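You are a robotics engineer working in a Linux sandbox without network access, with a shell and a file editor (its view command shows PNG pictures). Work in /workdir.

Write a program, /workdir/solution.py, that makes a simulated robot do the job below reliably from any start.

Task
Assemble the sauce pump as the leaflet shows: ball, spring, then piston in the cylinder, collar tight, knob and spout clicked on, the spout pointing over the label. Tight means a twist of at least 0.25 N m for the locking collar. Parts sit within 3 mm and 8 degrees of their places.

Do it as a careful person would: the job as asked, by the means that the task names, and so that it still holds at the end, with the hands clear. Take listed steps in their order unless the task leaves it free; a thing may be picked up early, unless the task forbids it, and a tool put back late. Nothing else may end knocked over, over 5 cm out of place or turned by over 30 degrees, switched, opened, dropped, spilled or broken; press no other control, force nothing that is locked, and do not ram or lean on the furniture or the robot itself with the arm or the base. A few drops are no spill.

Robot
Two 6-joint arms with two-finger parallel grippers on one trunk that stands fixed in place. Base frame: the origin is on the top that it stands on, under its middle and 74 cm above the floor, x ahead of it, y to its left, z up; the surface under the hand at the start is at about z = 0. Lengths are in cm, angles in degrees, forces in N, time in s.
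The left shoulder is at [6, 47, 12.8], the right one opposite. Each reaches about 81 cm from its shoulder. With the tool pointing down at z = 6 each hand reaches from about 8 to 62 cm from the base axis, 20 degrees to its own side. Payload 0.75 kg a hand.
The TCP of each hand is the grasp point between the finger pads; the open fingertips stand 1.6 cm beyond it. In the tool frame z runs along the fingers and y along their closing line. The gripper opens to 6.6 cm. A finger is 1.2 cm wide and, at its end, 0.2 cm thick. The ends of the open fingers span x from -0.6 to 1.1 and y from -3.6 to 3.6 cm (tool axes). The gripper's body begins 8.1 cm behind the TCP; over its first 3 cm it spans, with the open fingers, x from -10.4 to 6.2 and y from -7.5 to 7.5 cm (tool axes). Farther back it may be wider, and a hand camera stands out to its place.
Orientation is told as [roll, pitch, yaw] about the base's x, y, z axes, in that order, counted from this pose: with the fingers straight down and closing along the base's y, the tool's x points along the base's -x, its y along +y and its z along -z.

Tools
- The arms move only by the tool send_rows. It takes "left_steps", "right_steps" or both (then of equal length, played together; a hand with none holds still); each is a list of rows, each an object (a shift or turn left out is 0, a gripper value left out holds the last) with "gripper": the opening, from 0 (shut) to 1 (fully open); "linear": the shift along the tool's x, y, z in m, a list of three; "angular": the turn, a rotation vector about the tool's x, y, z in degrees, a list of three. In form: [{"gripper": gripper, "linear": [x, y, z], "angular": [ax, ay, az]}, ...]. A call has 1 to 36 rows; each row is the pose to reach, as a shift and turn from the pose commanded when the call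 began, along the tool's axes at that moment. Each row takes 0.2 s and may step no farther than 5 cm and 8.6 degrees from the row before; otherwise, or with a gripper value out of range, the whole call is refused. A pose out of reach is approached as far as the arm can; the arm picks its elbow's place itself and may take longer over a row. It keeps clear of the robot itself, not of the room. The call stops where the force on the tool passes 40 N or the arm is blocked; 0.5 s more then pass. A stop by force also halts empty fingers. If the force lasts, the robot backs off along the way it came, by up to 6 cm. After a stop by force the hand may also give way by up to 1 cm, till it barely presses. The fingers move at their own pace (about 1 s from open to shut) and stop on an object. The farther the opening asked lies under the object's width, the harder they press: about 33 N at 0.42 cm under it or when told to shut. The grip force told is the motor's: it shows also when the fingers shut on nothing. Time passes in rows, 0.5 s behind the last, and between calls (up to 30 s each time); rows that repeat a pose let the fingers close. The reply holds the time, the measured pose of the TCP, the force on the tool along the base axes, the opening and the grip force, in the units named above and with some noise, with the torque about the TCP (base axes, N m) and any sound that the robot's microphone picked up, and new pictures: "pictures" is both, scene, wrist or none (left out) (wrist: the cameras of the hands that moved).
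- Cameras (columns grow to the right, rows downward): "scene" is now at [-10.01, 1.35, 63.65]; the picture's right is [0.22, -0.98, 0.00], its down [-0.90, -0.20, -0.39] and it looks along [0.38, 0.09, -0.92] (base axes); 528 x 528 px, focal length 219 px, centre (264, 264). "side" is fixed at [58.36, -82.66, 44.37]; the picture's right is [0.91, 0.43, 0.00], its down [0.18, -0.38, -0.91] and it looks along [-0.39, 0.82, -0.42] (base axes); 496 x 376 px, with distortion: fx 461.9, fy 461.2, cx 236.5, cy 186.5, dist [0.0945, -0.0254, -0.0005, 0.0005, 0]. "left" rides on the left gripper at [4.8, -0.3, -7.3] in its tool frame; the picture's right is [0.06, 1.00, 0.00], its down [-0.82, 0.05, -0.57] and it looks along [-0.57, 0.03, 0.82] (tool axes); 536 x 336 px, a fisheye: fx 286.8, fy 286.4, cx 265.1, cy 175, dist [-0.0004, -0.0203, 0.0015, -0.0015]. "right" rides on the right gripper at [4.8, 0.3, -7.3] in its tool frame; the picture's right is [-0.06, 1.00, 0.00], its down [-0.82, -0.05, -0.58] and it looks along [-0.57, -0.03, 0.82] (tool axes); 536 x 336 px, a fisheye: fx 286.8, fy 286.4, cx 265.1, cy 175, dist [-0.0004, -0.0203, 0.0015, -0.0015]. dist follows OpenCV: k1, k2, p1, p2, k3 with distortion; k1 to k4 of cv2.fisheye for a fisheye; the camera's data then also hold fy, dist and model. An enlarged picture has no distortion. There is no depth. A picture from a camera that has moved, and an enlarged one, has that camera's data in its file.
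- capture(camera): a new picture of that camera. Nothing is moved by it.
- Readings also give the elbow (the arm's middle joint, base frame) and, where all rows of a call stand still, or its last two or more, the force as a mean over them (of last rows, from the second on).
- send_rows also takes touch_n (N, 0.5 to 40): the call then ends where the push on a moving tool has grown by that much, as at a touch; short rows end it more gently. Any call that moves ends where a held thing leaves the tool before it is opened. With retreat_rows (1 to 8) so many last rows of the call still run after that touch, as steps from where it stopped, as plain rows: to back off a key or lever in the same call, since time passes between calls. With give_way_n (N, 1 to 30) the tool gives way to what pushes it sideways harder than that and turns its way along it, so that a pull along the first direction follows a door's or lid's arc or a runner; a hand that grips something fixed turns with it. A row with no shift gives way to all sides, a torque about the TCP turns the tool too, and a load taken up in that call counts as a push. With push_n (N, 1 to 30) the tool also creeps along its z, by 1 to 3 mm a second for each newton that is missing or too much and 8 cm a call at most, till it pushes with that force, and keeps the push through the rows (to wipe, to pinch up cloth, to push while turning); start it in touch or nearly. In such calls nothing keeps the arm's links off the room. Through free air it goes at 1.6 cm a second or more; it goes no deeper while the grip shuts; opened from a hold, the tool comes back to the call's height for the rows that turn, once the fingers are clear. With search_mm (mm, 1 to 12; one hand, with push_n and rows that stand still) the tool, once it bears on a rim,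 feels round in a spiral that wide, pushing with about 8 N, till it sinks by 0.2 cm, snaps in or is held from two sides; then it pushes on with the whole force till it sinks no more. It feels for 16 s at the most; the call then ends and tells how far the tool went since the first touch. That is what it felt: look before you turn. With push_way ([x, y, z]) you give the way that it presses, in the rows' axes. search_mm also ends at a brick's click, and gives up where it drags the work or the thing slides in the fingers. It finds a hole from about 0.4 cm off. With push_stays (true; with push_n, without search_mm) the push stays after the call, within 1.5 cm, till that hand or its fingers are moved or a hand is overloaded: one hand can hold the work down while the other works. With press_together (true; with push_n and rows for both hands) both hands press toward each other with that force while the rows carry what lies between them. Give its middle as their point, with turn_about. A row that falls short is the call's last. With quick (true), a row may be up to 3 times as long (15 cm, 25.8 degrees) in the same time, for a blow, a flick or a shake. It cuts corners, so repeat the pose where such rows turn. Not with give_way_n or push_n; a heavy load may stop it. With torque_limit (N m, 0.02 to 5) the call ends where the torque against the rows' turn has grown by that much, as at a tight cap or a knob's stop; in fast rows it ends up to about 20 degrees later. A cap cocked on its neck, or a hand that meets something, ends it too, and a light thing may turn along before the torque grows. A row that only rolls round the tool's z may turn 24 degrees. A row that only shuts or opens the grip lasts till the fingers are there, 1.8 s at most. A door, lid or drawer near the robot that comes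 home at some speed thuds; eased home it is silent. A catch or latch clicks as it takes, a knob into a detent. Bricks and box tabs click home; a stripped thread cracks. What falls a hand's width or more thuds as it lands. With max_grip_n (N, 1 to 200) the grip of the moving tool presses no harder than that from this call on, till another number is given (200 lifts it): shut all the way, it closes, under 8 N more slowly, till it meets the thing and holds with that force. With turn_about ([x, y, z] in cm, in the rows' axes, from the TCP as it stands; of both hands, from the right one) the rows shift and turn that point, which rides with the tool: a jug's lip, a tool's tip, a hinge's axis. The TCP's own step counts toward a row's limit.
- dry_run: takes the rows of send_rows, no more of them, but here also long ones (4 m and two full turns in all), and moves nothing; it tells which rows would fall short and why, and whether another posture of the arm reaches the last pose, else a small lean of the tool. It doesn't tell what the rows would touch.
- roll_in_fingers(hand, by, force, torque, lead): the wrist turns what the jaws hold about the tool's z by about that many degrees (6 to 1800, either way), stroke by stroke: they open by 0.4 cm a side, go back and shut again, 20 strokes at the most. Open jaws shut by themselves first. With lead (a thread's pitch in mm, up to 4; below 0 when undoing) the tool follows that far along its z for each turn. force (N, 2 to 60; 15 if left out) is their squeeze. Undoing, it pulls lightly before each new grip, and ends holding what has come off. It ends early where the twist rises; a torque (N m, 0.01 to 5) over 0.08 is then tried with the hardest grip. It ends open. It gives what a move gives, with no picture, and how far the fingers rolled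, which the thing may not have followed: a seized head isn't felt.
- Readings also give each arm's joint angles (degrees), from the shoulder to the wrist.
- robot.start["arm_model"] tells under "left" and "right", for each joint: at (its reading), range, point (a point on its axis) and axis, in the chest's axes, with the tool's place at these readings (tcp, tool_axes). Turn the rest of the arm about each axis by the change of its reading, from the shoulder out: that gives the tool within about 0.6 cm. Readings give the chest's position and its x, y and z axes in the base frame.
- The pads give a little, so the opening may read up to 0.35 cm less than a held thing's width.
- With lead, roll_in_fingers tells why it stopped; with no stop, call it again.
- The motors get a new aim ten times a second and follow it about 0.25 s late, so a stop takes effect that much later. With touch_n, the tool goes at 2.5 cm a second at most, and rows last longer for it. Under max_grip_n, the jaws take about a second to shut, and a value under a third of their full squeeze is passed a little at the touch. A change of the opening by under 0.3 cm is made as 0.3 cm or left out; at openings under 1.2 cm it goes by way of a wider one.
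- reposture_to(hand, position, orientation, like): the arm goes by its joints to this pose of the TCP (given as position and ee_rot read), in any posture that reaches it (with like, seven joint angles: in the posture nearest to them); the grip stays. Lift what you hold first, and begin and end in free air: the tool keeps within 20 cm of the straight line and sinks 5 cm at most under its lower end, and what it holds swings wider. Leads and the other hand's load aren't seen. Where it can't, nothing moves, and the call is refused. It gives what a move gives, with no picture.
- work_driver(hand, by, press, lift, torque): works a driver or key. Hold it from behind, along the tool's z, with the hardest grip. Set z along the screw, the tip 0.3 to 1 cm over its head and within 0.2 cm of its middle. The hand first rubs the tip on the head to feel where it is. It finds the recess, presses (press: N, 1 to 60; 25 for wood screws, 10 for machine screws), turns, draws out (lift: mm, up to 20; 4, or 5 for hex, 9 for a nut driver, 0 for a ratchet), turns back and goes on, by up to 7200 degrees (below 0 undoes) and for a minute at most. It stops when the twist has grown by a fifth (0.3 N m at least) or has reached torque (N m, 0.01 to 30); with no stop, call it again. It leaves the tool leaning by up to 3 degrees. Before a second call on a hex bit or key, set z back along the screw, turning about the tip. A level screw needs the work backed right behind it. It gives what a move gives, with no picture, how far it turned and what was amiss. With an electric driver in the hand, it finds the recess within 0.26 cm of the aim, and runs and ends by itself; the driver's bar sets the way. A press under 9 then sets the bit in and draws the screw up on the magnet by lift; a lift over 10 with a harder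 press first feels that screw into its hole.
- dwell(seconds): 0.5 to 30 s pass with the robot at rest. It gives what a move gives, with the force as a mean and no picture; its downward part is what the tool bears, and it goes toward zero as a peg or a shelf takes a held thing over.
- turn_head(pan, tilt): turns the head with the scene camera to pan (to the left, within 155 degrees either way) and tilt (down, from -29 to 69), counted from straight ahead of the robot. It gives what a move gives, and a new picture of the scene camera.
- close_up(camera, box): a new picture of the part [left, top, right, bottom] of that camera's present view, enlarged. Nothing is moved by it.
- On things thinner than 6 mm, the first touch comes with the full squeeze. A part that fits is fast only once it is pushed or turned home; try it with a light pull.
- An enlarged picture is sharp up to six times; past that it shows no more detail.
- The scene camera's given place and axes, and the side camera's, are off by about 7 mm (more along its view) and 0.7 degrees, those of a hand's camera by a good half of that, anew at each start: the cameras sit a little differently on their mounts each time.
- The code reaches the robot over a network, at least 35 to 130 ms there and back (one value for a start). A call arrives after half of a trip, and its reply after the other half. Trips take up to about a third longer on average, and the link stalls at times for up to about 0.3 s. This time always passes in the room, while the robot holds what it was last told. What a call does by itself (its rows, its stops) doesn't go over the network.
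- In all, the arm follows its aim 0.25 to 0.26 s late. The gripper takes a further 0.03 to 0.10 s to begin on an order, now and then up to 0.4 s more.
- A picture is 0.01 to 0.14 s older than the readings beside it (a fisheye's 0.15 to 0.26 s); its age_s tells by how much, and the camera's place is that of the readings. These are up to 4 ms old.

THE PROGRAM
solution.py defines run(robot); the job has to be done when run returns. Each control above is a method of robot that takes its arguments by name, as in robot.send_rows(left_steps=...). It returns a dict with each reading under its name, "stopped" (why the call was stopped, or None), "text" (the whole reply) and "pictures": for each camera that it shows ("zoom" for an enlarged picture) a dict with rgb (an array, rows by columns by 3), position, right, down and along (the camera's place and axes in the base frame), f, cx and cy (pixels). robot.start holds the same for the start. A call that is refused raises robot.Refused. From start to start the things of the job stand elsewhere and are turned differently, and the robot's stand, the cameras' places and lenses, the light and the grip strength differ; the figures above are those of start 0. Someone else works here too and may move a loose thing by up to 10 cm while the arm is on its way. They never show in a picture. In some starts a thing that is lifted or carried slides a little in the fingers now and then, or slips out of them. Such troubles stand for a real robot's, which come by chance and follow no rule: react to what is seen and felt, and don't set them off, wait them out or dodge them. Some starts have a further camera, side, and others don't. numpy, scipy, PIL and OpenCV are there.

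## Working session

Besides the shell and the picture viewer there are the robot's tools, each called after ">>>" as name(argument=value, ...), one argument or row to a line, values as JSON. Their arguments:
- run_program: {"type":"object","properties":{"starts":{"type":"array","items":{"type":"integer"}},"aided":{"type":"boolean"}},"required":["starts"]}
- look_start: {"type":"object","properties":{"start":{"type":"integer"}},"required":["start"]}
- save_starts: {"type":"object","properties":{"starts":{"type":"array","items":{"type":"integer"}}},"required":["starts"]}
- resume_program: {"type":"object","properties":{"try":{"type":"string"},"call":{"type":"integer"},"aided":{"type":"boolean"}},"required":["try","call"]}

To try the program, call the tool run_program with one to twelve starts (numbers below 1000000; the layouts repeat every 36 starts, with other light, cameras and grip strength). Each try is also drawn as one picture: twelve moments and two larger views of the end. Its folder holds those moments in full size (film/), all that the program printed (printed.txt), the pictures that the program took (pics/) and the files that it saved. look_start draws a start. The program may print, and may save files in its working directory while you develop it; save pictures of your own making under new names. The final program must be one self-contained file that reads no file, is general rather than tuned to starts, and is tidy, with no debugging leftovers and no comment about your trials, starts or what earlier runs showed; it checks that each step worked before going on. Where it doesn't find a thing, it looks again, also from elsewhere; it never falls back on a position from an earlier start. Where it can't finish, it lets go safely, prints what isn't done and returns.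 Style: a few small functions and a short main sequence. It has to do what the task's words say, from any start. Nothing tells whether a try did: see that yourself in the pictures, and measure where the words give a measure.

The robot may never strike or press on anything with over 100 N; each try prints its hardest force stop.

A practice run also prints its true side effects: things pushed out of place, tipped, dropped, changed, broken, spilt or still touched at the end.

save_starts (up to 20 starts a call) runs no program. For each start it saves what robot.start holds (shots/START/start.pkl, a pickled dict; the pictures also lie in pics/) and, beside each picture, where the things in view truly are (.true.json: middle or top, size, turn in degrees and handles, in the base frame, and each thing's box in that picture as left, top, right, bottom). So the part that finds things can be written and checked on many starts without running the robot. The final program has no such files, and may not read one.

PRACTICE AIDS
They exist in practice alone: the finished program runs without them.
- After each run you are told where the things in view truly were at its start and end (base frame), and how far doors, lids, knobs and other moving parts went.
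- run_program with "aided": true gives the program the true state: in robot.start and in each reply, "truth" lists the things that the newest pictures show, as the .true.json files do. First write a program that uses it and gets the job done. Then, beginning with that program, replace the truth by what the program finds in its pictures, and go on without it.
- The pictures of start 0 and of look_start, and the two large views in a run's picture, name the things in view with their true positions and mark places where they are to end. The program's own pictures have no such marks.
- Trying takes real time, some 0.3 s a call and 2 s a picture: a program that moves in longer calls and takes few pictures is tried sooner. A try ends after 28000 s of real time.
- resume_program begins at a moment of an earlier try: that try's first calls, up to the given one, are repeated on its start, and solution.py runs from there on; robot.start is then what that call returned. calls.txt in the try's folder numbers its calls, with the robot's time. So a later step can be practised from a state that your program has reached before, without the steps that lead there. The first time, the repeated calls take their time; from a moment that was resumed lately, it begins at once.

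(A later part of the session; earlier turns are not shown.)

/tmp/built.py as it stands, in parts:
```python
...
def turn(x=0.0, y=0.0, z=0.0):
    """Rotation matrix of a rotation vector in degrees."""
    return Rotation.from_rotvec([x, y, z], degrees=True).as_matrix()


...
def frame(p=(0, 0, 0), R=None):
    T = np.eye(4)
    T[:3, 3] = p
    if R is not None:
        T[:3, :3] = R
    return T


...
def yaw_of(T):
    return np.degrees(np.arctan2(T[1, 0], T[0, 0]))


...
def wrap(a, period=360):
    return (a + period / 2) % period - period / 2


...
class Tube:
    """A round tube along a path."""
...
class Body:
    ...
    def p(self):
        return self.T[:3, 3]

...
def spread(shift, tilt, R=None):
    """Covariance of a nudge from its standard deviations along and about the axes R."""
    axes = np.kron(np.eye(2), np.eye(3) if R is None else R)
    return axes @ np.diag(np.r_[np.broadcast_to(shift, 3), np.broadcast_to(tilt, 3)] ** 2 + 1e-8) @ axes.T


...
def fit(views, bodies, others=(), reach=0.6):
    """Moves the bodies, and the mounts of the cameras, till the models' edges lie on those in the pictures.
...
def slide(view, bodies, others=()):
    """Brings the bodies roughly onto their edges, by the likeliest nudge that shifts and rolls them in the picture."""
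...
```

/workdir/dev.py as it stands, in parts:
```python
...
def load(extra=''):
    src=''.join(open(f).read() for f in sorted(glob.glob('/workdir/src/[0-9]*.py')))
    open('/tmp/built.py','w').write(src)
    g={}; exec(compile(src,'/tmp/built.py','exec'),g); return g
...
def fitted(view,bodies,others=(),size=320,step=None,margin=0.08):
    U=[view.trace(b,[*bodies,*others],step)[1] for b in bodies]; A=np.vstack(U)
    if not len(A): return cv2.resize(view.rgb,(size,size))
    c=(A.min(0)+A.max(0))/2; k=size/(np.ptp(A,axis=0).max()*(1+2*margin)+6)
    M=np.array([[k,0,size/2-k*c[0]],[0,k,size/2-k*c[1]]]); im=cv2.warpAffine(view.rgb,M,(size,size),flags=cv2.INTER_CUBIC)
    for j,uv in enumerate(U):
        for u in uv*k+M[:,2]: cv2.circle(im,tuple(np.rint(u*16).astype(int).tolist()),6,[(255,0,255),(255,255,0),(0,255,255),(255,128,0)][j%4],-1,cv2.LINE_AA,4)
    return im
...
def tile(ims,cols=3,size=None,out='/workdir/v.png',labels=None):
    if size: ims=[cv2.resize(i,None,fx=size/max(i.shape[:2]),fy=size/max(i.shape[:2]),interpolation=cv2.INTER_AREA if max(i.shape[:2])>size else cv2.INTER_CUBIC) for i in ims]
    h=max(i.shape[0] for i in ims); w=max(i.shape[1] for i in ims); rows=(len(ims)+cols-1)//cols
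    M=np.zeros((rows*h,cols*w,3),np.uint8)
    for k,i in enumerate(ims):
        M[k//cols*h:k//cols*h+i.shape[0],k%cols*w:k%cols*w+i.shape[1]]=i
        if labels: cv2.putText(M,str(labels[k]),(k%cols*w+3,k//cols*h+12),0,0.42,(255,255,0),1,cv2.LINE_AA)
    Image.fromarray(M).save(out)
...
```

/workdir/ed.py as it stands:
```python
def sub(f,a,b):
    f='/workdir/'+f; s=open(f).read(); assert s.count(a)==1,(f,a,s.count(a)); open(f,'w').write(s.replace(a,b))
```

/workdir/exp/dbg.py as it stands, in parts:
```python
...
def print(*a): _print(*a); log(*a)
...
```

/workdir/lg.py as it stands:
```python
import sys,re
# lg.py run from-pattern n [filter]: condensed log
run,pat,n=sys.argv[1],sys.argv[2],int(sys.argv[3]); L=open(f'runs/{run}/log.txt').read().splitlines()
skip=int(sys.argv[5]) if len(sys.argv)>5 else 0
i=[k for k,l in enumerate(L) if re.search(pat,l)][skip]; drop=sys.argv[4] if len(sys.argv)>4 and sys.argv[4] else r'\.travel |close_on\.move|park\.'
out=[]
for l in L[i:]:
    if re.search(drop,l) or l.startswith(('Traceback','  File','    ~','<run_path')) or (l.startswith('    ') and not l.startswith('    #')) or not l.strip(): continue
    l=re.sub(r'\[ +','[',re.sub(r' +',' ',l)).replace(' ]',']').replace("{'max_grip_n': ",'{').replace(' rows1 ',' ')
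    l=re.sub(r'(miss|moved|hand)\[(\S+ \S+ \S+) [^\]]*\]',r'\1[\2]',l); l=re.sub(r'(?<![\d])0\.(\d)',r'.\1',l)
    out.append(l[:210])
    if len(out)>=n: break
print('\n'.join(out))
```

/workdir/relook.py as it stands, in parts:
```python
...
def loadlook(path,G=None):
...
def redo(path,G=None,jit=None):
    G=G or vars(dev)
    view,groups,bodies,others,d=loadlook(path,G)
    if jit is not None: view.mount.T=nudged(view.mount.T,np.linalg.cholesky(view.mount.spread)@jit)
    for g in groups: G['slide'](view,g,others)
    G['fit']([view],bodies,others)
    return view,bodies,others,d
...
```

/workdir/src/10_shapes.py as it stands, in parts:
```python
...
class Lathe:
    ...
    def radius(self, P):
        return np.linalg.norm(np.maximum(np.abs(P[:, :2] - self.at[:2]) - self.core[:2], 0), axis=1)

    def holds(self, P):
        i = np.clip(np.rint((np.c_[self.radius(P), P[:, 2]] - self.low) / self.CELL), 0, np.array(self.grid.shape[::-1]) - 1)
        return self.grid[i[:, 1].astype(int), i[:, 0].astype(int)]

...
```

```bash
cd /workdir; python3 lg.py 034_start3 '== put_in_knob' 75 '\.travel |close_on\.move|park\.|lift\.|let_go\.|set_down\.|grip ' | cut -c1-200 | head -48
```

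```text
== put_in_knob True call 502 pics 60 clock 734.5 cpu 77 knob[29.1, -7.3, 18.1]y-70.0t2
 pick spout right table cost 30.8 w1.06 lean 22 [29. 30. 99. 33. 50. -84.]
 look51 #511 close_on r ok hand[.21 -.05 -.01] spout:.44/235[.51 -.31 -.04]t97/97
 look52 #514 close_on r ok hand[.05 .06 -.14] spout:.58/232[.53 -.36 -.03]t97/97
 look53 #526 set_down r ok hand[.08 .04 -.05] spout:.68/167[1.04 -.29 .16]t95/96
 #535 r press {'push_n': 1} moved[-.13 -.16 -.01] z1.98 F[-1.7, -5.4, 5.6] Mz-.08 w.94
 pick spout left hand cost 11.8 w1.88 lean 13 [-60. 26. 103. -11. 38. 36.]
 look54 #548 close_on l ok hand[.04 -.21 .21] spout:.42/170[.78 -1.06 -.03]t97/97
 look55 #551 close_on l ok hand[.03 -.07 -.02] spout:.48/165[.95 -.94 -.03]t97/97
 look56 #561 hand_over l ok hand[.03 -.12 0.] spout:.68/144[.62 -.76 .11]t51/50
 look57 #567 close_on r ok hand[.12 .05 .15] spout:.77/129[.49 -.58 .28]t51/51 hand:.85/69
 look58 #570 close_on r ok hand[.12 .08 .03] spout:.76/124[.6 -.56 .24]t51/51 hand:.84/61
 look59 #588 insert r ok hand[-.1 .01 -.23] lid:.84/111[.73 -.67 .11]t0/0 stand:.79/50[.69 -.65 .03]t0/0 spout:.53/95[.35 -.54 -.19]t0/1
 #589 r insert.move rows3 miss[.05 .15 .04] p[24.75 -8.18 20.21] F[5.6, 14.4, 3.7] w.98
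 #590 r insert.move miss[.03 -.03 .06] p[24.73 -8.37 19.72] F[6.1, 15.5, 4.7] w.98
 #591 r insert.lower miss[.04 .04 .2] p[24.74 -8.3 19.57] F[5.9, 13.1, 4.0] w.98
 #592 r insert.lower miss[.01 -.04 -.04] p[24.71 -8.37 19.18] F[6.0, 13.9, 4.5] w.98
 #593 r insert.lower miss[.02 -.02 -.14] p[24.72 -8.35 18.68] F[1.2, 3.2, 5.1] w.98
 look60 #594 insert r ok hand[-0. -.02 .01] spout:.60/90[.1 -.67 -.01]t3/1 lid:.90/30[.74 -.65 .11]t0/0
 #595 r insert.move miss[.03 .01 -.16] p[24.81 -8.3 18.14] F[7.1, 15.5, 3.0] w.98
 #596 r insert.lower miss[-.01 .03 .18] p[24.77 -8.28 17.97] F[6.3, 13.5, 4.0] w.98
 #597 r insert.lower miss[-.03 .13 .06] p[24.75 -8.18 17.67] F[.4, 1.7, 4.9] w.98
 #598 r insert.lower miss[.04 .21 .33] p[24.83 -8.1 17.65] F[1.1, 8.0, 15.5] w.98
 ! 599 send_rows {'the right tool went since the first touch': [-.4, -.01, -.3]}
 #599 r press {'push_n': 3, 'search_mm': 4} moved[-.42 -.01 -.27] z17.38 F[-2.8, -11.5, 8.7] Mz.01 w.99
 #600 r insert.lower miss[-.06 .31 .3] p[24.72 -8. 17.33] F[-5.8, -13.5, 6.0] w.99
 #601 r insert.lower miss[.02 .3 .35] p[24.8 -8.01 17.34] F[3.7, 9.7, 12.2] w.99
 ! 602 send_rows {'stopped': 'stopped in row 3 (right hand): it sank and bears again, or is held from two sides', 'the right tool went since the first touch': [-.59, -.53, -1.16]}
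 #602 r press {'push_n': 3, 'search_mm': 4} moved[-.59 -.51 -1.14] z16.20 F[-1.4, -1.6, 1.6] Mz.04 w.98
 #603 r press {'push_n': 4} moved[.08 .04 -.02] z16.18 F[.8, .7, 4.3] Mz.02 w.98
 #604 r press {'push_n': 10} moved[.03 .01 -.03] z16.15 F[2.4, 2.9, 13.9] Mz.04 w.98
 ! 605 send_rows {'heard': 'snap'}
 #605 r press {'push_n': 16} moved[.02 .04 -.4] z15.75 F[2.7, 3.4, 19.4] Mz-.01 w.98
 #606 r press {'push_n': 1} moved[-.11 -.14 -.01] z15.74 F[-1.0, -5.2, 5.0] Mz-.01 w.96
 look61 #611 inspect r ok hand[0. .02 -.13] spout:.71/191[.65 -.53 -.13]t0/0 lid:.83/93[.63 -.75 .11]t0/0 stand:.74/46[.65 -.7 .03]t0/0
 look62 #614 inspect r ok hand[-0. .13 .05] spout:.73/128[.6 -.53 -.24]t0/0 lid:.76/83[.57 -.82 .11]t0/0 stand:.86/39[.61 -.75 .03]t0/0
 inspect spout [-.05 .04 -.18] 11.3 spout[20.9, -8.9, 13.5]y-70.0t0
Trouble: the spout does not sit right.
 survey # 632 leaflet:.84 rack:.81 stand:.77[.6 -.7 0.]
 pick spout right seat cost 1.8 w1.06 lean 10 [66. 21. 79. -4. 76. 54.]
 look63 #638 close_on r ok hand[-.04 -.04 -.11] spout:.69/138[.68 -.54 -.15]t0/0 lid:.78/81[.63 -.78 .11]t0/0 stand:.99/23[.67 -.73 .03]t0/0
 look64 #641 close_on r ok hand[-.03 -.02 -.11] spout:.67/134[.63 -.6 -.06]t0/0 lid:.69/41[.62 -.83 .13]t0/0 stand:.91/18[.64 -.77 .04]t0/0
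 look65 #649 insert r FAIL hand[.01 -0. -.02] lid:.32/104[4.62 -1.63 -2.67]t0/23 stand:.04/60[.64 -.77 .04]t0/0 spout:.27/114[1.1 -.44 -1.19]t0/23
Trouble: the spout or the lid is not to be seen.
 survey # 667 leaflet:.85 rack:.82 stand:.77[.6 -.8 0.]
 look66 #672 insert r FAIL hand[-.03 -0. -.03] lid:.17/151[4.32 -1.63 -2.27]t0/23 stand:.25/73[.64 -.77 .04]t0/0 spout:.34/115[1.25 -.63 -1.15]t1/23
Trouble: the spout or the lid is not to be seen.
 survey # 690 leaflet:.85 rack:.82 stand:.77[.6 -.8 0.]
```

```bash
cd /workdir; python3 lg.py 034_start1 'pick spring' 36 '\.travel |close_on\.move|park\.|lift\.|let_go\.|set_down\.' | cut -c1-180; echo; python3 lg.py 034_start8 'pick spring' 30 '\.travel |close_on\.move|park\.|lift\.|let_go\.|set_down\.' | cut -c1-180
```

```text
 pick spring right seat cost 3.5 w2.0 lean 20 [69. 21. 105. 29. 56. -97.]
 #281 r grip {200} moved[.05 -.08 -.12] z19.24 F[15.5, 18.2, 6.7] Mz.17 w3.75
 look30 #286 close_on r ok hand[.19 .04 -.09] spring:.57/124[0. -.04 -.15]t0/0
 look31 #289 close_on r ok hand[.16 .14 -.04] spring:.53/154[.05 .04 -.15]t0/0
 #295 r grip {10} moved[-.08 -.15 -.07] z4.72 F[3.2, 7.3, -.1] Mz-.15 w1.98
 look32 #300 insert r ok hand[-0. -.02 .02] cylinder:.68/211[.29 -.44 .02]t0/0 lid:.66/99[.38 -.42 .01]t0/0 stand:.99/10[.32 -.47 -.05]t0/0 spring:.45/124[.45 -.17 .04]t3/0
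 #301 r insert.move miss[.08 -.03 .15] p[29.54 -3.92 21.23] F[-8.5, -12.9, -7.1] w1.98
 #302 r insert.move miss[.08 .01 .11] p[29.54 -3.87 20.44] F[2.9, 2.0, 6.6] w1.98
 #303 r insert.lower miss[.07 -.01 -.07] p[29.53 -3.9 20.02] F[2.4, 3.0, 5.8] w1.98
 #304 r insert.lower miss[.07 .01 0.] p[29.54 -3.88 19.67] F[2.2, 1.1, 6.5] w1.98
 #305 r insert.lower miss[.04 .05 -.06] p[29.51 -3.83 19.27] F[9.6, 13.6, 4.4] w1.98
 look33 #306 insert r ok hand[-.02 -.03 -.01] spring:.46/153[.41 -.2 -.05]t0/3 cylinder:.66/142[.29 -.44 .01]t0/0 lid:.86/45[.42 -.4 .01]t0/0
 #307 r insert.move miss[-.09 -.02 -.04] p[29.38 -3.92 18.88] F[9.2, 14.1, 3.9] w1.98
 #308 r insert.move miss[-.04 .08 .01] p[29.43 -3.82 18.93] F[3.8, 6.9, -.8] w1.98
 #309 r insert.move miss[.04 -.1 0.] p[29.5 -4. 18.92] F[-7.8, -11.9, -5.0] w1.98
 #310 r insert.lower miss[.12 -.01 .07] p[29.59 -3.92 18.64] F[1.9, 2.9, 5.7] w1.98
 #311 r insert.lower miss[-.05 -.02 -.05] p[29.42 -3.92 18.24] F[1.6, 3.0, 8.3] w1.98
 #312 r insert.lower miss[.02 .13 .31] p[29.48 -3.77 18.2] F[1.8, 4.0, 10.4] w1.98
 #313 r insert.lower miss[.12 .21 .18] p[29.59 -3.69 18.03] F[6.5, 12.5, 13.1] w2.0
Trouble: the spring does not go in.
 #314 l grip {200} moved[-.35 0. .17] z25.63 F[.4, .2, .2] Mz-.02 w5.82
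 #317 r grip {10} moved[-.08 -.05 -.17] z17.86 F[2.7, 5.6, 8.9] Mz-.01 w1.98
 survey # 331 leaflet:.68 rack:.83 stand:.60[.3 -.5 -.1] knob:.74[.8 -.5 -.1] collar:.73[1. -.5 -0.] piston:.61[-.2 -.4 0.] spout:.47[.1 -0. -.1]
 look34 #336 insert r ok hand[.11 .02 -.14] cylinder:.66/186[.29 -.3 .01]t0/0 lid:.77/97[.31 -.34 .02]t0/0 stand:1.00/12[.29 -.41 -.05]t0/0 spring:.43/147[.64 -.05 -.18]t3/11
 #337 r insert.move miss[.06 .13 -.31] p[29.31 -3.92 20.3] F[9.7, 14.9, 4.4] w1.98
 #338 r insert.lower miss[-.1 .04 -0.] p[29.16 -4. 19.95] F[9.1, 14.9, 4.3] w1.98
 #339 r insert.lower miss[.01 -.04 .13] p[29.27 -4.08 19.73] F[2.2, 3.6, 6.5] w1.98
 #340 r insert.lower miss[-0. .04 .15] p[29.25 -4. 19.54] F[1.0, 2.7, 6.6] w1.98
 #341 r insert.lower miss[-.02 -.02 -.06] p[29.24 -4.06 19.13] F[.5, 2.5, 5.7] w1.98
 look35 #342 insert r ok hand[.02 .03 .06] spring:.48/128[.58 -.03 -.09]t0/8 cylinder:.67/135[.38 -.37 0.]t0/0 lid:.88/44[.43 -.39 .01]t0/0
 #343 r insert.move miss[-.09 -.01 -.1] p[29.25 -4.1 18.58] F[.8, 2.4, 6.0] w1.98
 #344 r insert.move miss[.07 -.07 -.17] p[29.42 -4.16 18.51] F[5.3, 8.8, 1.3] w1.98
 #345 r insert.move miss[-.02 0. -.13] p[29.33 -4.09 18.55] F[.3, .3, -5.6] w1.98
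 #346 r insert.lower miss[-.04 .13 .07] p[29.3 -3.95 18.28] F[2.0, 3.9, 5.3] w1.98
 #347 r insert.lower miss[-.01 .14 .11] p[29.33 -3.95 18.04] F[-.3, -.7, 2.8] w1.98
 #348 r insert.lower miss[.01 .19 .16] p[29.35 -3.9 17.85] F[5.1, 9.9, 11.5] w1.98

 pick spring right seat cost 3.0 w2.0 lean 0 [7. 13. 114. 0. 55. 5.]
 #254 r grip {200} moved[-.06 .01 -.01] z19.11 F[-1.3, -2.0, -.8] Mz.02 w3.74
 look29 #258 close_on r ok hand[.04 -.08 -.04] spring:.53/91[-.38 .02 -.15]t0/0
 look30 #261 close_on r ok hand[-.02 .03 -.08] spring:.57/122[-.47 .3 -.14]t0/0
 #266 r grip {10} moved[-.07 -.03 -.22] z4.63 F[-.3, 1.7, 3.0] Mz.01 w1.97
 look31 #271 insert r ok hand[-.08 -0. .17] cylinder:.64/131[.09 .34 .06]t1/0 lid:.66/72[-0. .37 .05]t0/0 spring:.44/122[-.34 .3 -.13]t2/0
 #272 r insert.move miss[.08 .04 -.12] p[19.07 -7.63 21.] F[-4.4, -13.4, -7.4] w1.97
 #273 r insert.move miss[-.04 .13 .11] p[18.96 -7.54 20.73] F[5.9, 15.3, 5.7] w1.97
 #274 r insert.lower miss[-.04 -.01 -.01] p[18.96 -7.67 20.38] F[4.7, 15.9, 4.7] w1.97
 #275 r insert.lower miss[-.01 .05 .03] p[18.98 -7.61 20.05] F[.4, 2.6, 6.1] w1.97
 #276 r insert.lower miss[-.01 .11 -.09] p[18.98 -7.56 19.62] F[.9, .9, 5.5] w1.97
 look32 #277 insert r ok hand[-.02 .02 -.07] spring:.45/123[-.52 .14 -.09]t5/2 cylinder:.68/148[.11 .35 .06]t1/0 lid:.58/24[.04 .34 .06]t0/0
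 #278 r insert.move rows2 miss[-.06 .05 -.18] p[18.98 -7.53 19.08] F[5.3, 14.0, 3.5] w1.97
 #279 r insert.move miss[-.04 -.01 -.09] p[19. -7.59 19.16] F[4.5, 13.6, 3.9] w1.97
 #280 r insert.lower miss[-.05 -.05 -0.] p[19. -7.63 18.81] F[-.7, -.2, 3.5] w1.97
 #281 r insert.lower miss[.05 -.02 -.06] p[19.09 -7.6 18.4] F[-.4, 3.0, 7.5] w1.97
 #282 r insert.lower miss[.08 -.01 .15] p[19.12 -7.59 18.2] F[1.6, 6.1, 13.3] w1.99
Trouble: the spring does not go in.
 #283 l grip {200} moved[-.34 -.01 .16] z25.91 F[.6, -.5, -.4] Mz.02 w5.82
 #286 r grip {10} moved[-.05 .01 -.11] z18.09 F[1.6, 2.3, 8.4] Mz.05 w1.97
 survey # 300 leaflet:.63 rack:.66 stand:.89[-.1 .3 -0.] knob:.68[.1 .1 -0.] collar:.75[.4 .1 -0.] piston:.61[0. -0. 0.] spout:.37[2.7 -2.7 -3.]
 look33 #305 insert r ok hand[.12 -.19 -.11] cylinder:.71/181[-.17 .29 .06]t1/0 lid:.77/79[-.16 .22 .06]t0/0 stand:.66/15[-.3 .28 -.01]t0/0 spring:.48/124[-.19 .45 -.42]t4/7
 #306 r insert.move rows2 miss[.1 .25 .08] p[18.59 -7.77 21.] F[-4.3, -12.8, -6.6] w1.97
 #307 r insert.move miss[.07 .12 .02] p[18.57 -7.91 20.4] F[5.1, 14.1, 4.5] w1.97
 #308 r insert.lower miss[.01 -.02 .06] p[18.5 -8.05 20.11] F[4.5, 13.9, 4.5] w1.97
 #309 r insert.lower miss[-.06 .05 .06] p[18.43 -7.98 19.81] F[1.9, 3.4, 4.9] w1.97
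 #310 r insert.lower miss[.02 -.04 -.14] p[18.51 -8.07 19.33] F[1.2, 3.9, 5.5] w1.97
 look34 #311 insert r ok hand[-.13 -.08 .12] spring:.51/134[-.23 .4 -.14]t1/3 cylinder:.68/152[-.03 .24 .05]t1/0 lid:.78/7[-.02 .19 .04]t0/0
 #312 r insert.move miss[.08 -0. -.12] p[18.7 -7.98 18.72] F[-4.5, -12.8, -6.6] w1.97
 #313 r insert.move miss[-.06 .09 .02] p[18.56 -7.88 18.85] F[1.7, 2.3, -4.8] w1.97
```

```bash
cd /workdir; cat mont.py raw.py | head -30; python3 mont.py 3 1 runs/034_start1/look031.jpg runs/034_start1/look033.jpg runs/034_start8/look032.jpg
```

```text
import sys,glob
from PIL import Image, ImageDraw
def mont(files,cols=3,scale=1.0,out='v.png'):
    ims=[Image.open(f).convert('RGB') for f in files]
    w=max(i.width for i in ims); h=max(i.height for i in ims)
    rows=(len(ims)+cols-1)//cols
    M=Image.new('RGB',(w*cols,h*rows))
    for k,(i,f) in enumerate(zip(ims,files)):
        ImageDraw.Draw(i).text((3,3),f.split('/')[-1],fill=(255,255,0))
        M.paste(i,((k%cols)*w,(k//cols)*h))
    if scale!=1: M=M.resize((int(M.width*scale),int(M.height*scale)),Image.LANCZOS)
    M.save(out)
if __name__=='__main__':
    mont(sys.argv[3:],int(sys.argv[1]),float(sys.argv[2]))
import sys,pickle,cv2,numpy as np
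# raw.py run cols scale k1 k2 ... : the raw pictures of looks
run,cols,scale=sys.argv[1],int(sys.argv[2]),float(sys.argv[3]); ims=[]
for k in sys.argv[4:]:
    if k[-1]=='o': im=cv2.imread(f'runs/{run}/look{int(k[:-1]):03d}.jpg')
    else: im=cv2.imdecode(pickle.load(open(f'runs/{run}/look{int(k):03d}.pkl','rb'))['pic']['rgb'],1)[...,::-1].copy()
    im=cv2.resize(im,None,fx=536*scale/im.shape[1],fy=536*scale/im.shape[1],interpolation=cv2.INTER_AREA); cv2.putText(im,k,(3,14),0,0.5,(0,255,255))
    c=np.zeros((int(536*scale)+1,int(536*scale)+1,3),np.uint8); c[:im.shape[0],:im.shape[1]]=im[:c.shape[0],:c.shape[1]]; ims.append(c)
while len(ims)%cols: ims.append(0*ims[0])
cv2.imwrite('v.png',np.vstack([np.hstack(ims[i:i+cols]) for i in range(0,len(ims),cols)]))
```

View /workdir/v.png

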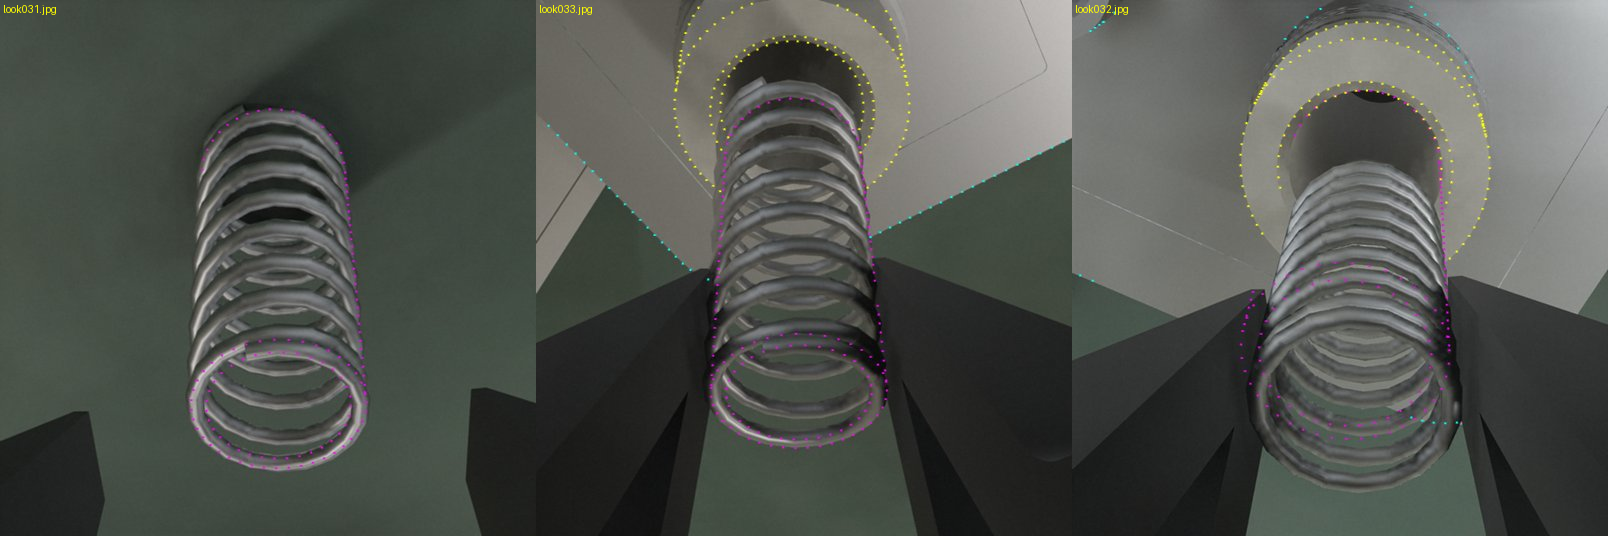

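```bash
cd /workdir; grep -H -E 'look[0-9]+ .*(close_on|insert).* spring:' runs/03[34]_start*/log.txt | sed -E 's/runs\/([0-9a-z_]*)\/log.txt: look([0-9]+) #[0-9]+ ([a-z_]+).*/\1:\2:\3/' | tr '\n' ' '; python3 raw.py 034_start2 2 1.3 $(grep -E 'look[0-9]+ .*close_on.* spring:' runs/034_start1/log.txt | head -0) 0 >/dev/null; python3 raw.py 034_start1 2 1.3 30 32
```

```text
033_start6:11:close_on 033_start6:12:close_on 033_start6:13:insert 033_start6:14:insert 034_start1:30:close_on 034_start1:31:close_on 034_start1:32:insert 034_start1:33:insert 034_start1:34:insert 034_start1:35:insert 034_start1:37:close_on 034_start1:38:close_on 034_start1:39:insert 034_start1:40:insert 034_start3:27:close_on 034_start3:28:close_on 034_start3:29:insert 034_start3:30:insert 034_start4:31:close_on 034_start4:32:close_on 034_start4:33:insert 034_start4:34:insert 034_start5:30:close_on 034_start5:31:close_on 034_start5:32:insert 034_start5:33:insert 034_start7:34:close_on 034_start7:35:close_on 034_start7:36:insert 034_start7:37:insert 034_start8:29:close_on 034_start8:30:close_on 034_start8:31:insert 034_start8:32:insert 034_start8:33:insert 034_start8:34:insert 
```

View /workdir/v.png

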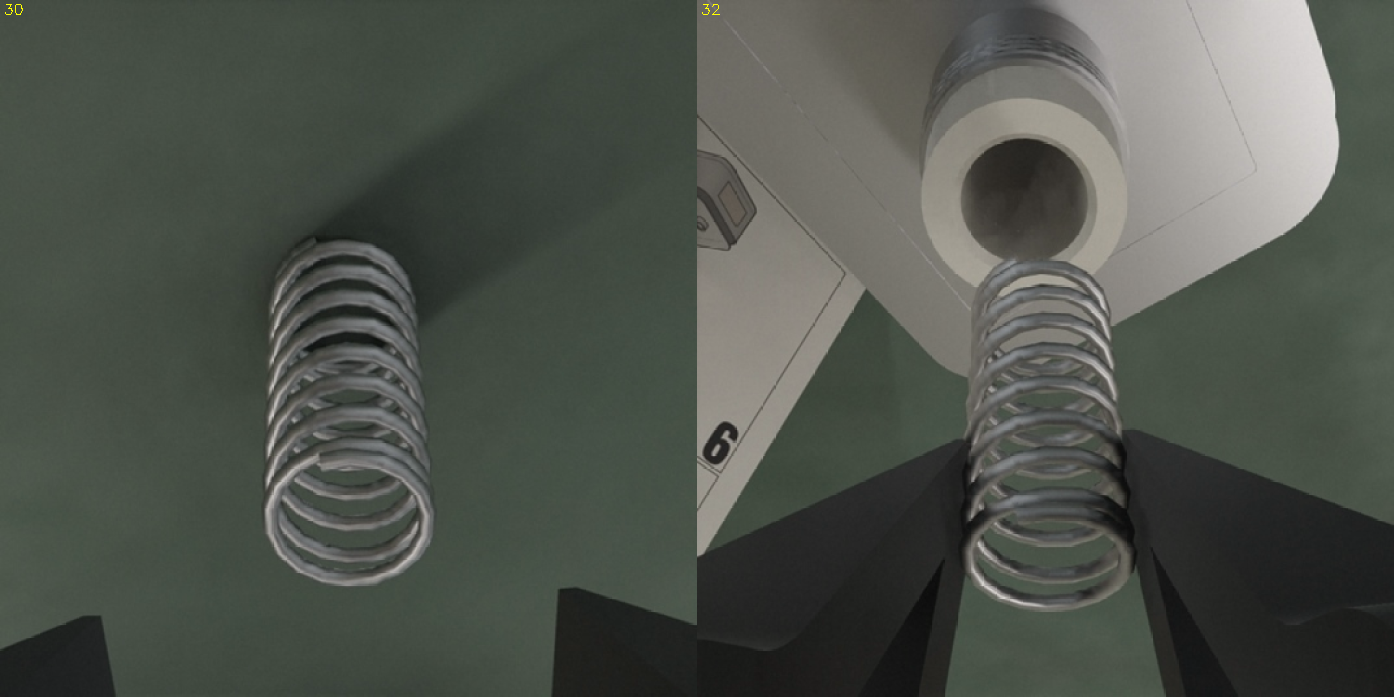

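```bash
cd /workdir; cat > helix.py <<'E'
from relook import *
def helix(N,c,R=0.9,r=0.1,hand=1,e=1.0):
    t=np.linspace(0,N,N*24+1); a=2*np.pi*t*hand
    return Tube(np.c_[R*np.cos(a),R*np.sin(a),np.interp(t,[0,e,N-e,N],[r,r+c,4.8-r-c,4.8-r])],r)
def tryit(f,H,yaws=range(0,360,30)):
    best=None
    for y in yaws:
        view,groups,bodies,others,d=loadlook(f); b=bodies[0]; t=d['truth']['spring']
        if not hasattr(tryit,f):
            slide(view,[b],others); fit([view],[b],others); setattr(tryit,f,(b.T,view.mount.T))
        b.T,view.mount.T=getattr(tryit,f); view.mount.spread=spread(0.01,0.01)
        b.solids=[H]; b.T=frame(b.p,turn(z=y)); b.spread=spread([0.15,0.15,0.15],[1,1,15]); fit([view],[b],[],0.3)
        if best is None or b.match>best[0]: best=(b.match,y,view,b)
    return best
if __name__=='__main__':
    f='runs/034_start1/look030.pkl'; out=[]
    for N,c,hand in itertools.product((8,9,10),(0.2,),(1,-1)):
        m,y,v,b=tryit(f,helix(N,c,hand=hand)); print(N,c,hand,round(m,2),y,b.p.round(2),round(yaw_of(b.T))); out.append(fitted(v,[b],size=460,step=0.06))
    tile(out,3)
E
OMP_NUM_THREADS=1 python3 helix.py
```

```text
8 0.2 1 0.4 330 [ 10.7  -10.15  -0.1 ] -39
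8 0.2 -1 0.36 180 [ 10.89 -10.28  -0.16] 173
9 0.2 1 0.43 330 [ 10.97 -10.31  -0.03] -28
9 0.2 -1 0.4 30 [ 10.95 -10.32  -0.17] 24
10 0.2 1 0.36 210 [ 10.84 -10.27  -0.11] -149
10 0.2 -1 0.35 330 [ 10.83 -10.26  -0.21] -31
```

View /workdir/v.png

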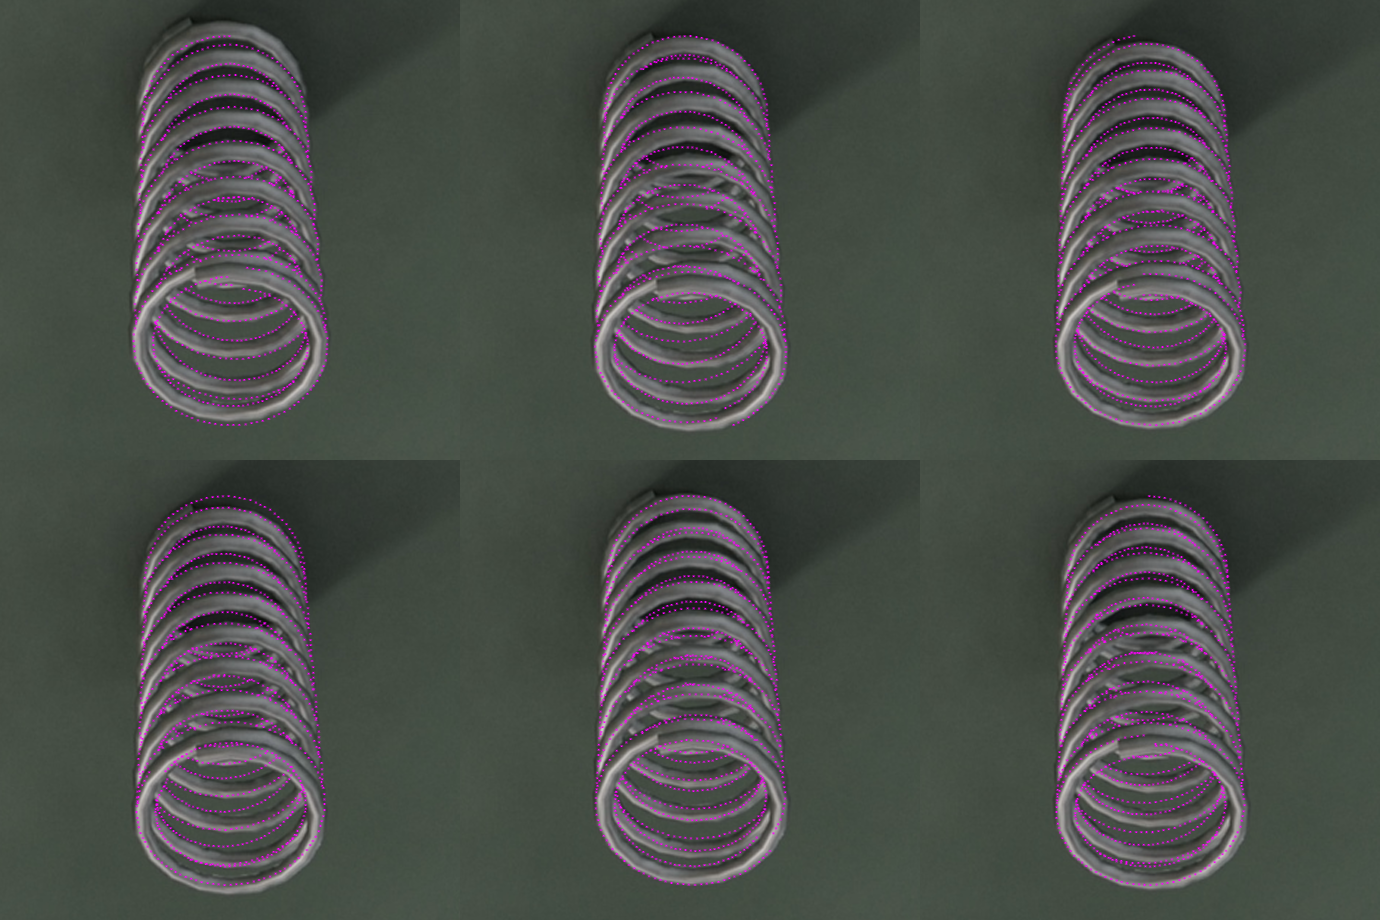

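```bash
cd /workdir; cat > h2.py <<'E'
from helix import *
F=['runs/034_start1/look030.pkl','runs/034_start3/look027.pkl','runs/034_start5/look030.pkl']
def one(p):
    N,c,e=p; R=[tryit(f,helix(N,c,e=e),range(0,360,45)) for f in F]
    return p,[round(r[0],2) for r in R],[round(wrap(yaw_of(r[3].T)-pickle.load(open(f,'rb'))['truth']['spring']['yaw'])) for r,f in zip(R,F)],[r[3].p[2].round(2) for r in R]
from multiprocessing import Pool
for o in Pool(2).imap(one,[(N,c,e) for N in (8,9,10) for c,e in((0,0.5),(0,0.75),(0,1),(0.1,1),(0.2,1),(0.3,1))]): print(*o)
E
OMP_NUM_THREADS=1 python3 h2.py 2>&1 | sed 's/np.float64//g'
```

```text
(8, 0, 0.5) [0.42, 0.44, 0.46] [61, -169, -150] [(-0.26), (-0.13), (-0.17)]
(8, 0, 0.75) [0.38, 0.42, 0.47] [157, -123, 68] [(-0.18), (-0.1), (-0.17)]
(8, 0, 1) [0.38, 0.41, 0.48] [143, 11, 116] [(-0.15), (-0.24), (-0.19)]
(8, 0.1, 1) [0.38, 0.42, 0.48] [140, -121, 68] [(-0.1), (-0.08), (-0.15)]
(8, 0.2, 1) [0.39, 0.43, 0.47] [-72, -78, 25] [(-0.11), (-0.08), (-0.19)]
(8, 0.3, 1) [0.4, 0.43, 0.47] [-47, -79, 25] [(-0.04), (-0.08), (-0.19)]
(9, 0, 0.5) [0.41, 0.45, 0.46] [-66, -72, -153] [(-0.27), (-0.13), (-0.14)]
(9, 0, 0.75) [0.43, 0.45, 0.47] [2, -31, -154] [(-0.1), (-0.12), (-0.17)]
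(9, 0, 1) [0.41, 0.45, 0.47] [-32, 7, 69] [(-0.18), (-0.12), (-0.18)]
(9, 0.1, 1) [0.43, 0.45, 0.47] [14, 10, 157] [(-0.09), (-0.11), (-0.15)]
(9, 0.2, 1) [0.42, 0.45, 0.47] [-26, 13, 115] [(-0.04), (-0.09), (-0.2)]
(9, 0.3, 1) [0.37, 0.45, 0.47] [-74, 13, 65] [(-0.28), (-0.06), (-0.18)]
(10, 0, 0.5) [0.35, 0.4, 0.46] [149, 13, -20] [(-0.17), (-0.1), (-0.17)]
(10, 0, 0.75) [0.38, 0.4, 0.46] [-159, -115, 161] [(-0.16), (-0.1), (-0.16)]
(10, 0, 1) [0.4, 0.44, 0.47] [117, -174, 64] [(-0.29), (-0.09), (-0.18)]
(10, 0.1, 1) [0.38, 0.43, 0.47] [-76, -169, 115] [(-0.14), (-0.09), (-0.2)]
(10, 0.2, 1) [0.35, 0.39, 0.47] [-165, 107, 26] [(-0.12), (-0.1), (-0.2)]
(10, 0.3, 1) [0.36, 0.39, 0.47] [-136, -119, -155] [(-0.11), (-0.18), (-0.18)]
```

```bash
cd /workdir; cat > sp.py <<'E'
from relook import *
L=[x.split(':') for x in '033_start6:12 034_start1:31 034_start3:28 034_start4:32 034_start5:31 034_start7:35 034_start8:29 034_start8:30 033_start6:14 034_start1:33 034_start3:30 034_start4:34 034_start5:33 034_start7:37 034_start8:31 034_start8:32'.split()]
out=[]
for r,k in L:
    v,b,o,d=redo(f'runs/{r}/look{int(k):03d}.pkl'); out.append(fitted(v,[x for x in b if x.name=='spring'],o,size=340,step=0.08,margin=0.15))
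tile(out,4)
E
OMP_NUM_THREADS=1 python3 sp.py
```

```text
(no output)
```

View /workdir/v.png

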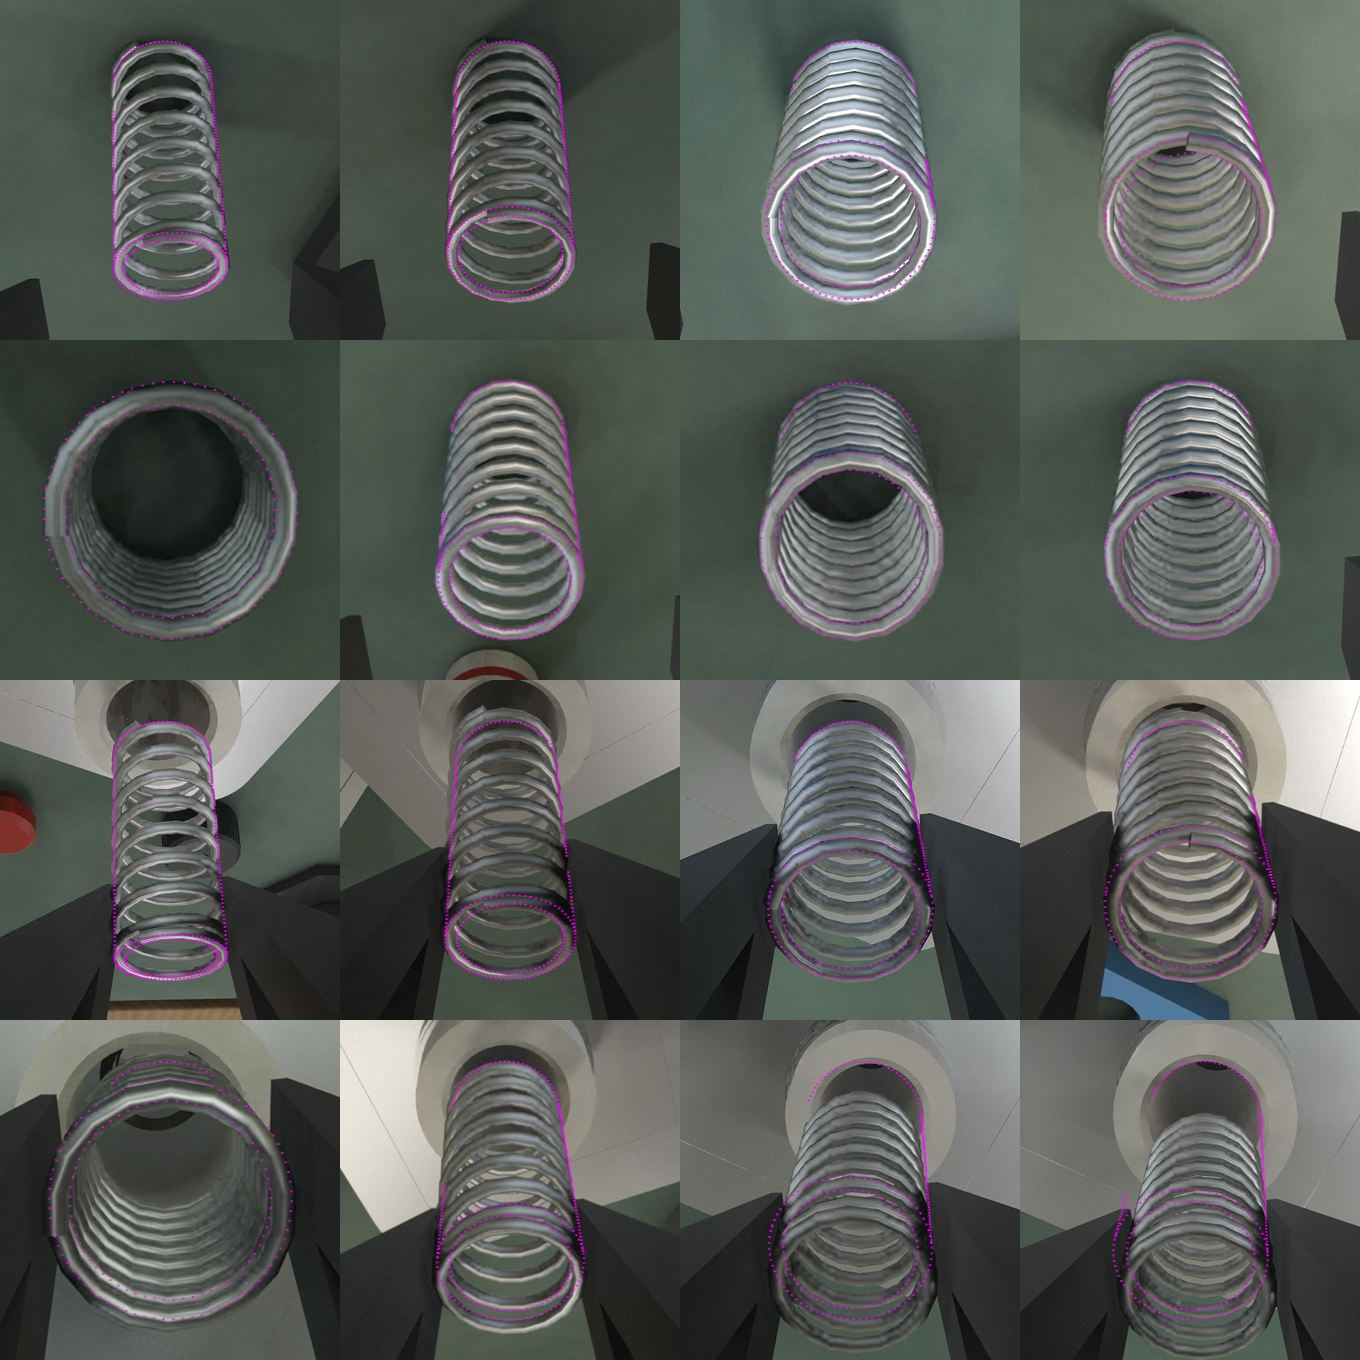

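```bash
cd /workdir; python3 - <<'E'
from ed import sub
sub('src/10_shapes.py','np.c_[self.radius(P), P[:, 2]] - self.low','np.c_[self.radius(P) + 0.004, P[:, 2]] - self.low')
E
OMP_NUM_THREADS=1 python3 rims.py '[2,4],[2,3,5]'; grep -B14 'Trouble: the right arm finds no free' runs/034_start4/log.txt | grep -v -E '^ +(\^|~)' | cut -c1-200 | head -24;  grep -B12 'Trouble: the right arm finds no free' runs/034_start7/log.txt | grep -v -E '^ +(\^|~)' | cut -c1-200 | head -14
```

```text
[2,4],[2,3,5]
   ('insert', 'jar') 14 xy rms 0.17 max 0.35  z mean 0.03 rms 0.20 max 0.45  match 0.57/0.51 host 0.59/0.39
   ('insert', 'lid') 8 xy rms 0.22 max 0.36  z mean 0.45 rms 0.47 max 0.65  match 0.74/0.70 host 0.51/0.44
   ('inspect', 'jar') 16 xy rms 0.26 max 0.67  z mean -0.32 rms 1.34 max 3.81  match 0.47/0.16 host 0.62/0.40
   ('inspect', 'lid') 14 xy rms 0.25 max 0.62  z mean 0.17 rms 0.19 max 0.41  match 0.77/0.66 host 0.47/0.00
    #482 r roll {} moved[ 0.04 -0.02 -0.    0.07 -0.05 -1.4 ] z14.08 F[4.0, 8.0, 4.6] Mz0.35 w4.86
    #483 r roll {} moved[ 0.05  0.02  0.04  0.14 -0.18 -1.3 ] z14.12 F[3.5, 8.8, 3.9] Mz0.54 w4.86
    #484 r grip {'max_grip_n': 200} moved[-0.05  0.   -0.02  0.08  0.34 -2.  ] z14.10 F[3.7, 7.7, 3.9] Mz0.02 w6.56
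    #485 r let_go.move rows4 miss[-0.03 -0.   -0.21 -0.66  0.21 -0.11] p[ 14.86 -26.62  18.89] F[0.8, 0.0, -8.4] w6.56
  inspect collar [0. 0. 0.] 0.0 collar[14.9, -26.6, 13.6]y-150.0t0
Traceback (most recent call last):
  File "solution.py", line 1077, in approach
    bench.travel(arm, T)
  File "solution.py", line 998, in travel
    arm.travel(T, self.around() + [other.bulk()] + [other.load] * bool(other.load), within)
  File "solution.py", line 797, in travel
    raise Trouble(f"the {self.name} arm finds no free way")
<run_path>.Trouble: the right arm finds no free way

Trouble: the right arm finds no free way.
--
    #525 r roll {} moved[ 0.07 -0.01  0.02 -0.05 -0.12 -1.1 ] z13.04 F[1.7, 2.6, -0.1] Mz0.36 w4.86
    #526 r roll {} moved[-0.01  0.03  0.02  0.08 -0.05 -0.9 ] z13.06 F[2.6, 1.2, -0.5] Mz0.55 w4.86
    #527 r grip {'max_grip_n': 200} moved[-0.02 -0.06  0.01 -0.15 -0.02 -2.4 ] z13.07 F[0.2, -0.8, -2.3] Mz0.04 w6.56
    #528 r let_go.move rows4 miss[-0.14 -0.13 -0.16  0.06  0.19  0.14] p[ 14.73 -26.81  17.91] F[0.1, 1.1, -8.0] w6.56
  inspect collar [0. 0. 0.] 0.0 collar[15.0, -27.0, 12.8]y139.0t0
Traceback (most recent call last):
  File "solution.py", line 1077, in approach
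    bench.travel(arm, T)
Traceback (most recent call last):
  File "solution.py", line 1549, in hand_over
    bench.travel(giver, plan_meeting(bench, giver, G))
  File "solution.py", line 998, in travel
    arm.travel(T, self.around() + [other.bulk()] + [other.load] * bool(other.load), within)
  File "solution.py", line 797, in travel
    raise Trouble(f"the {self.name} arm finds no free way")
<run_path>.Trouble: the right arm finds no free way

Trouble: the right arm finds no free way.
```

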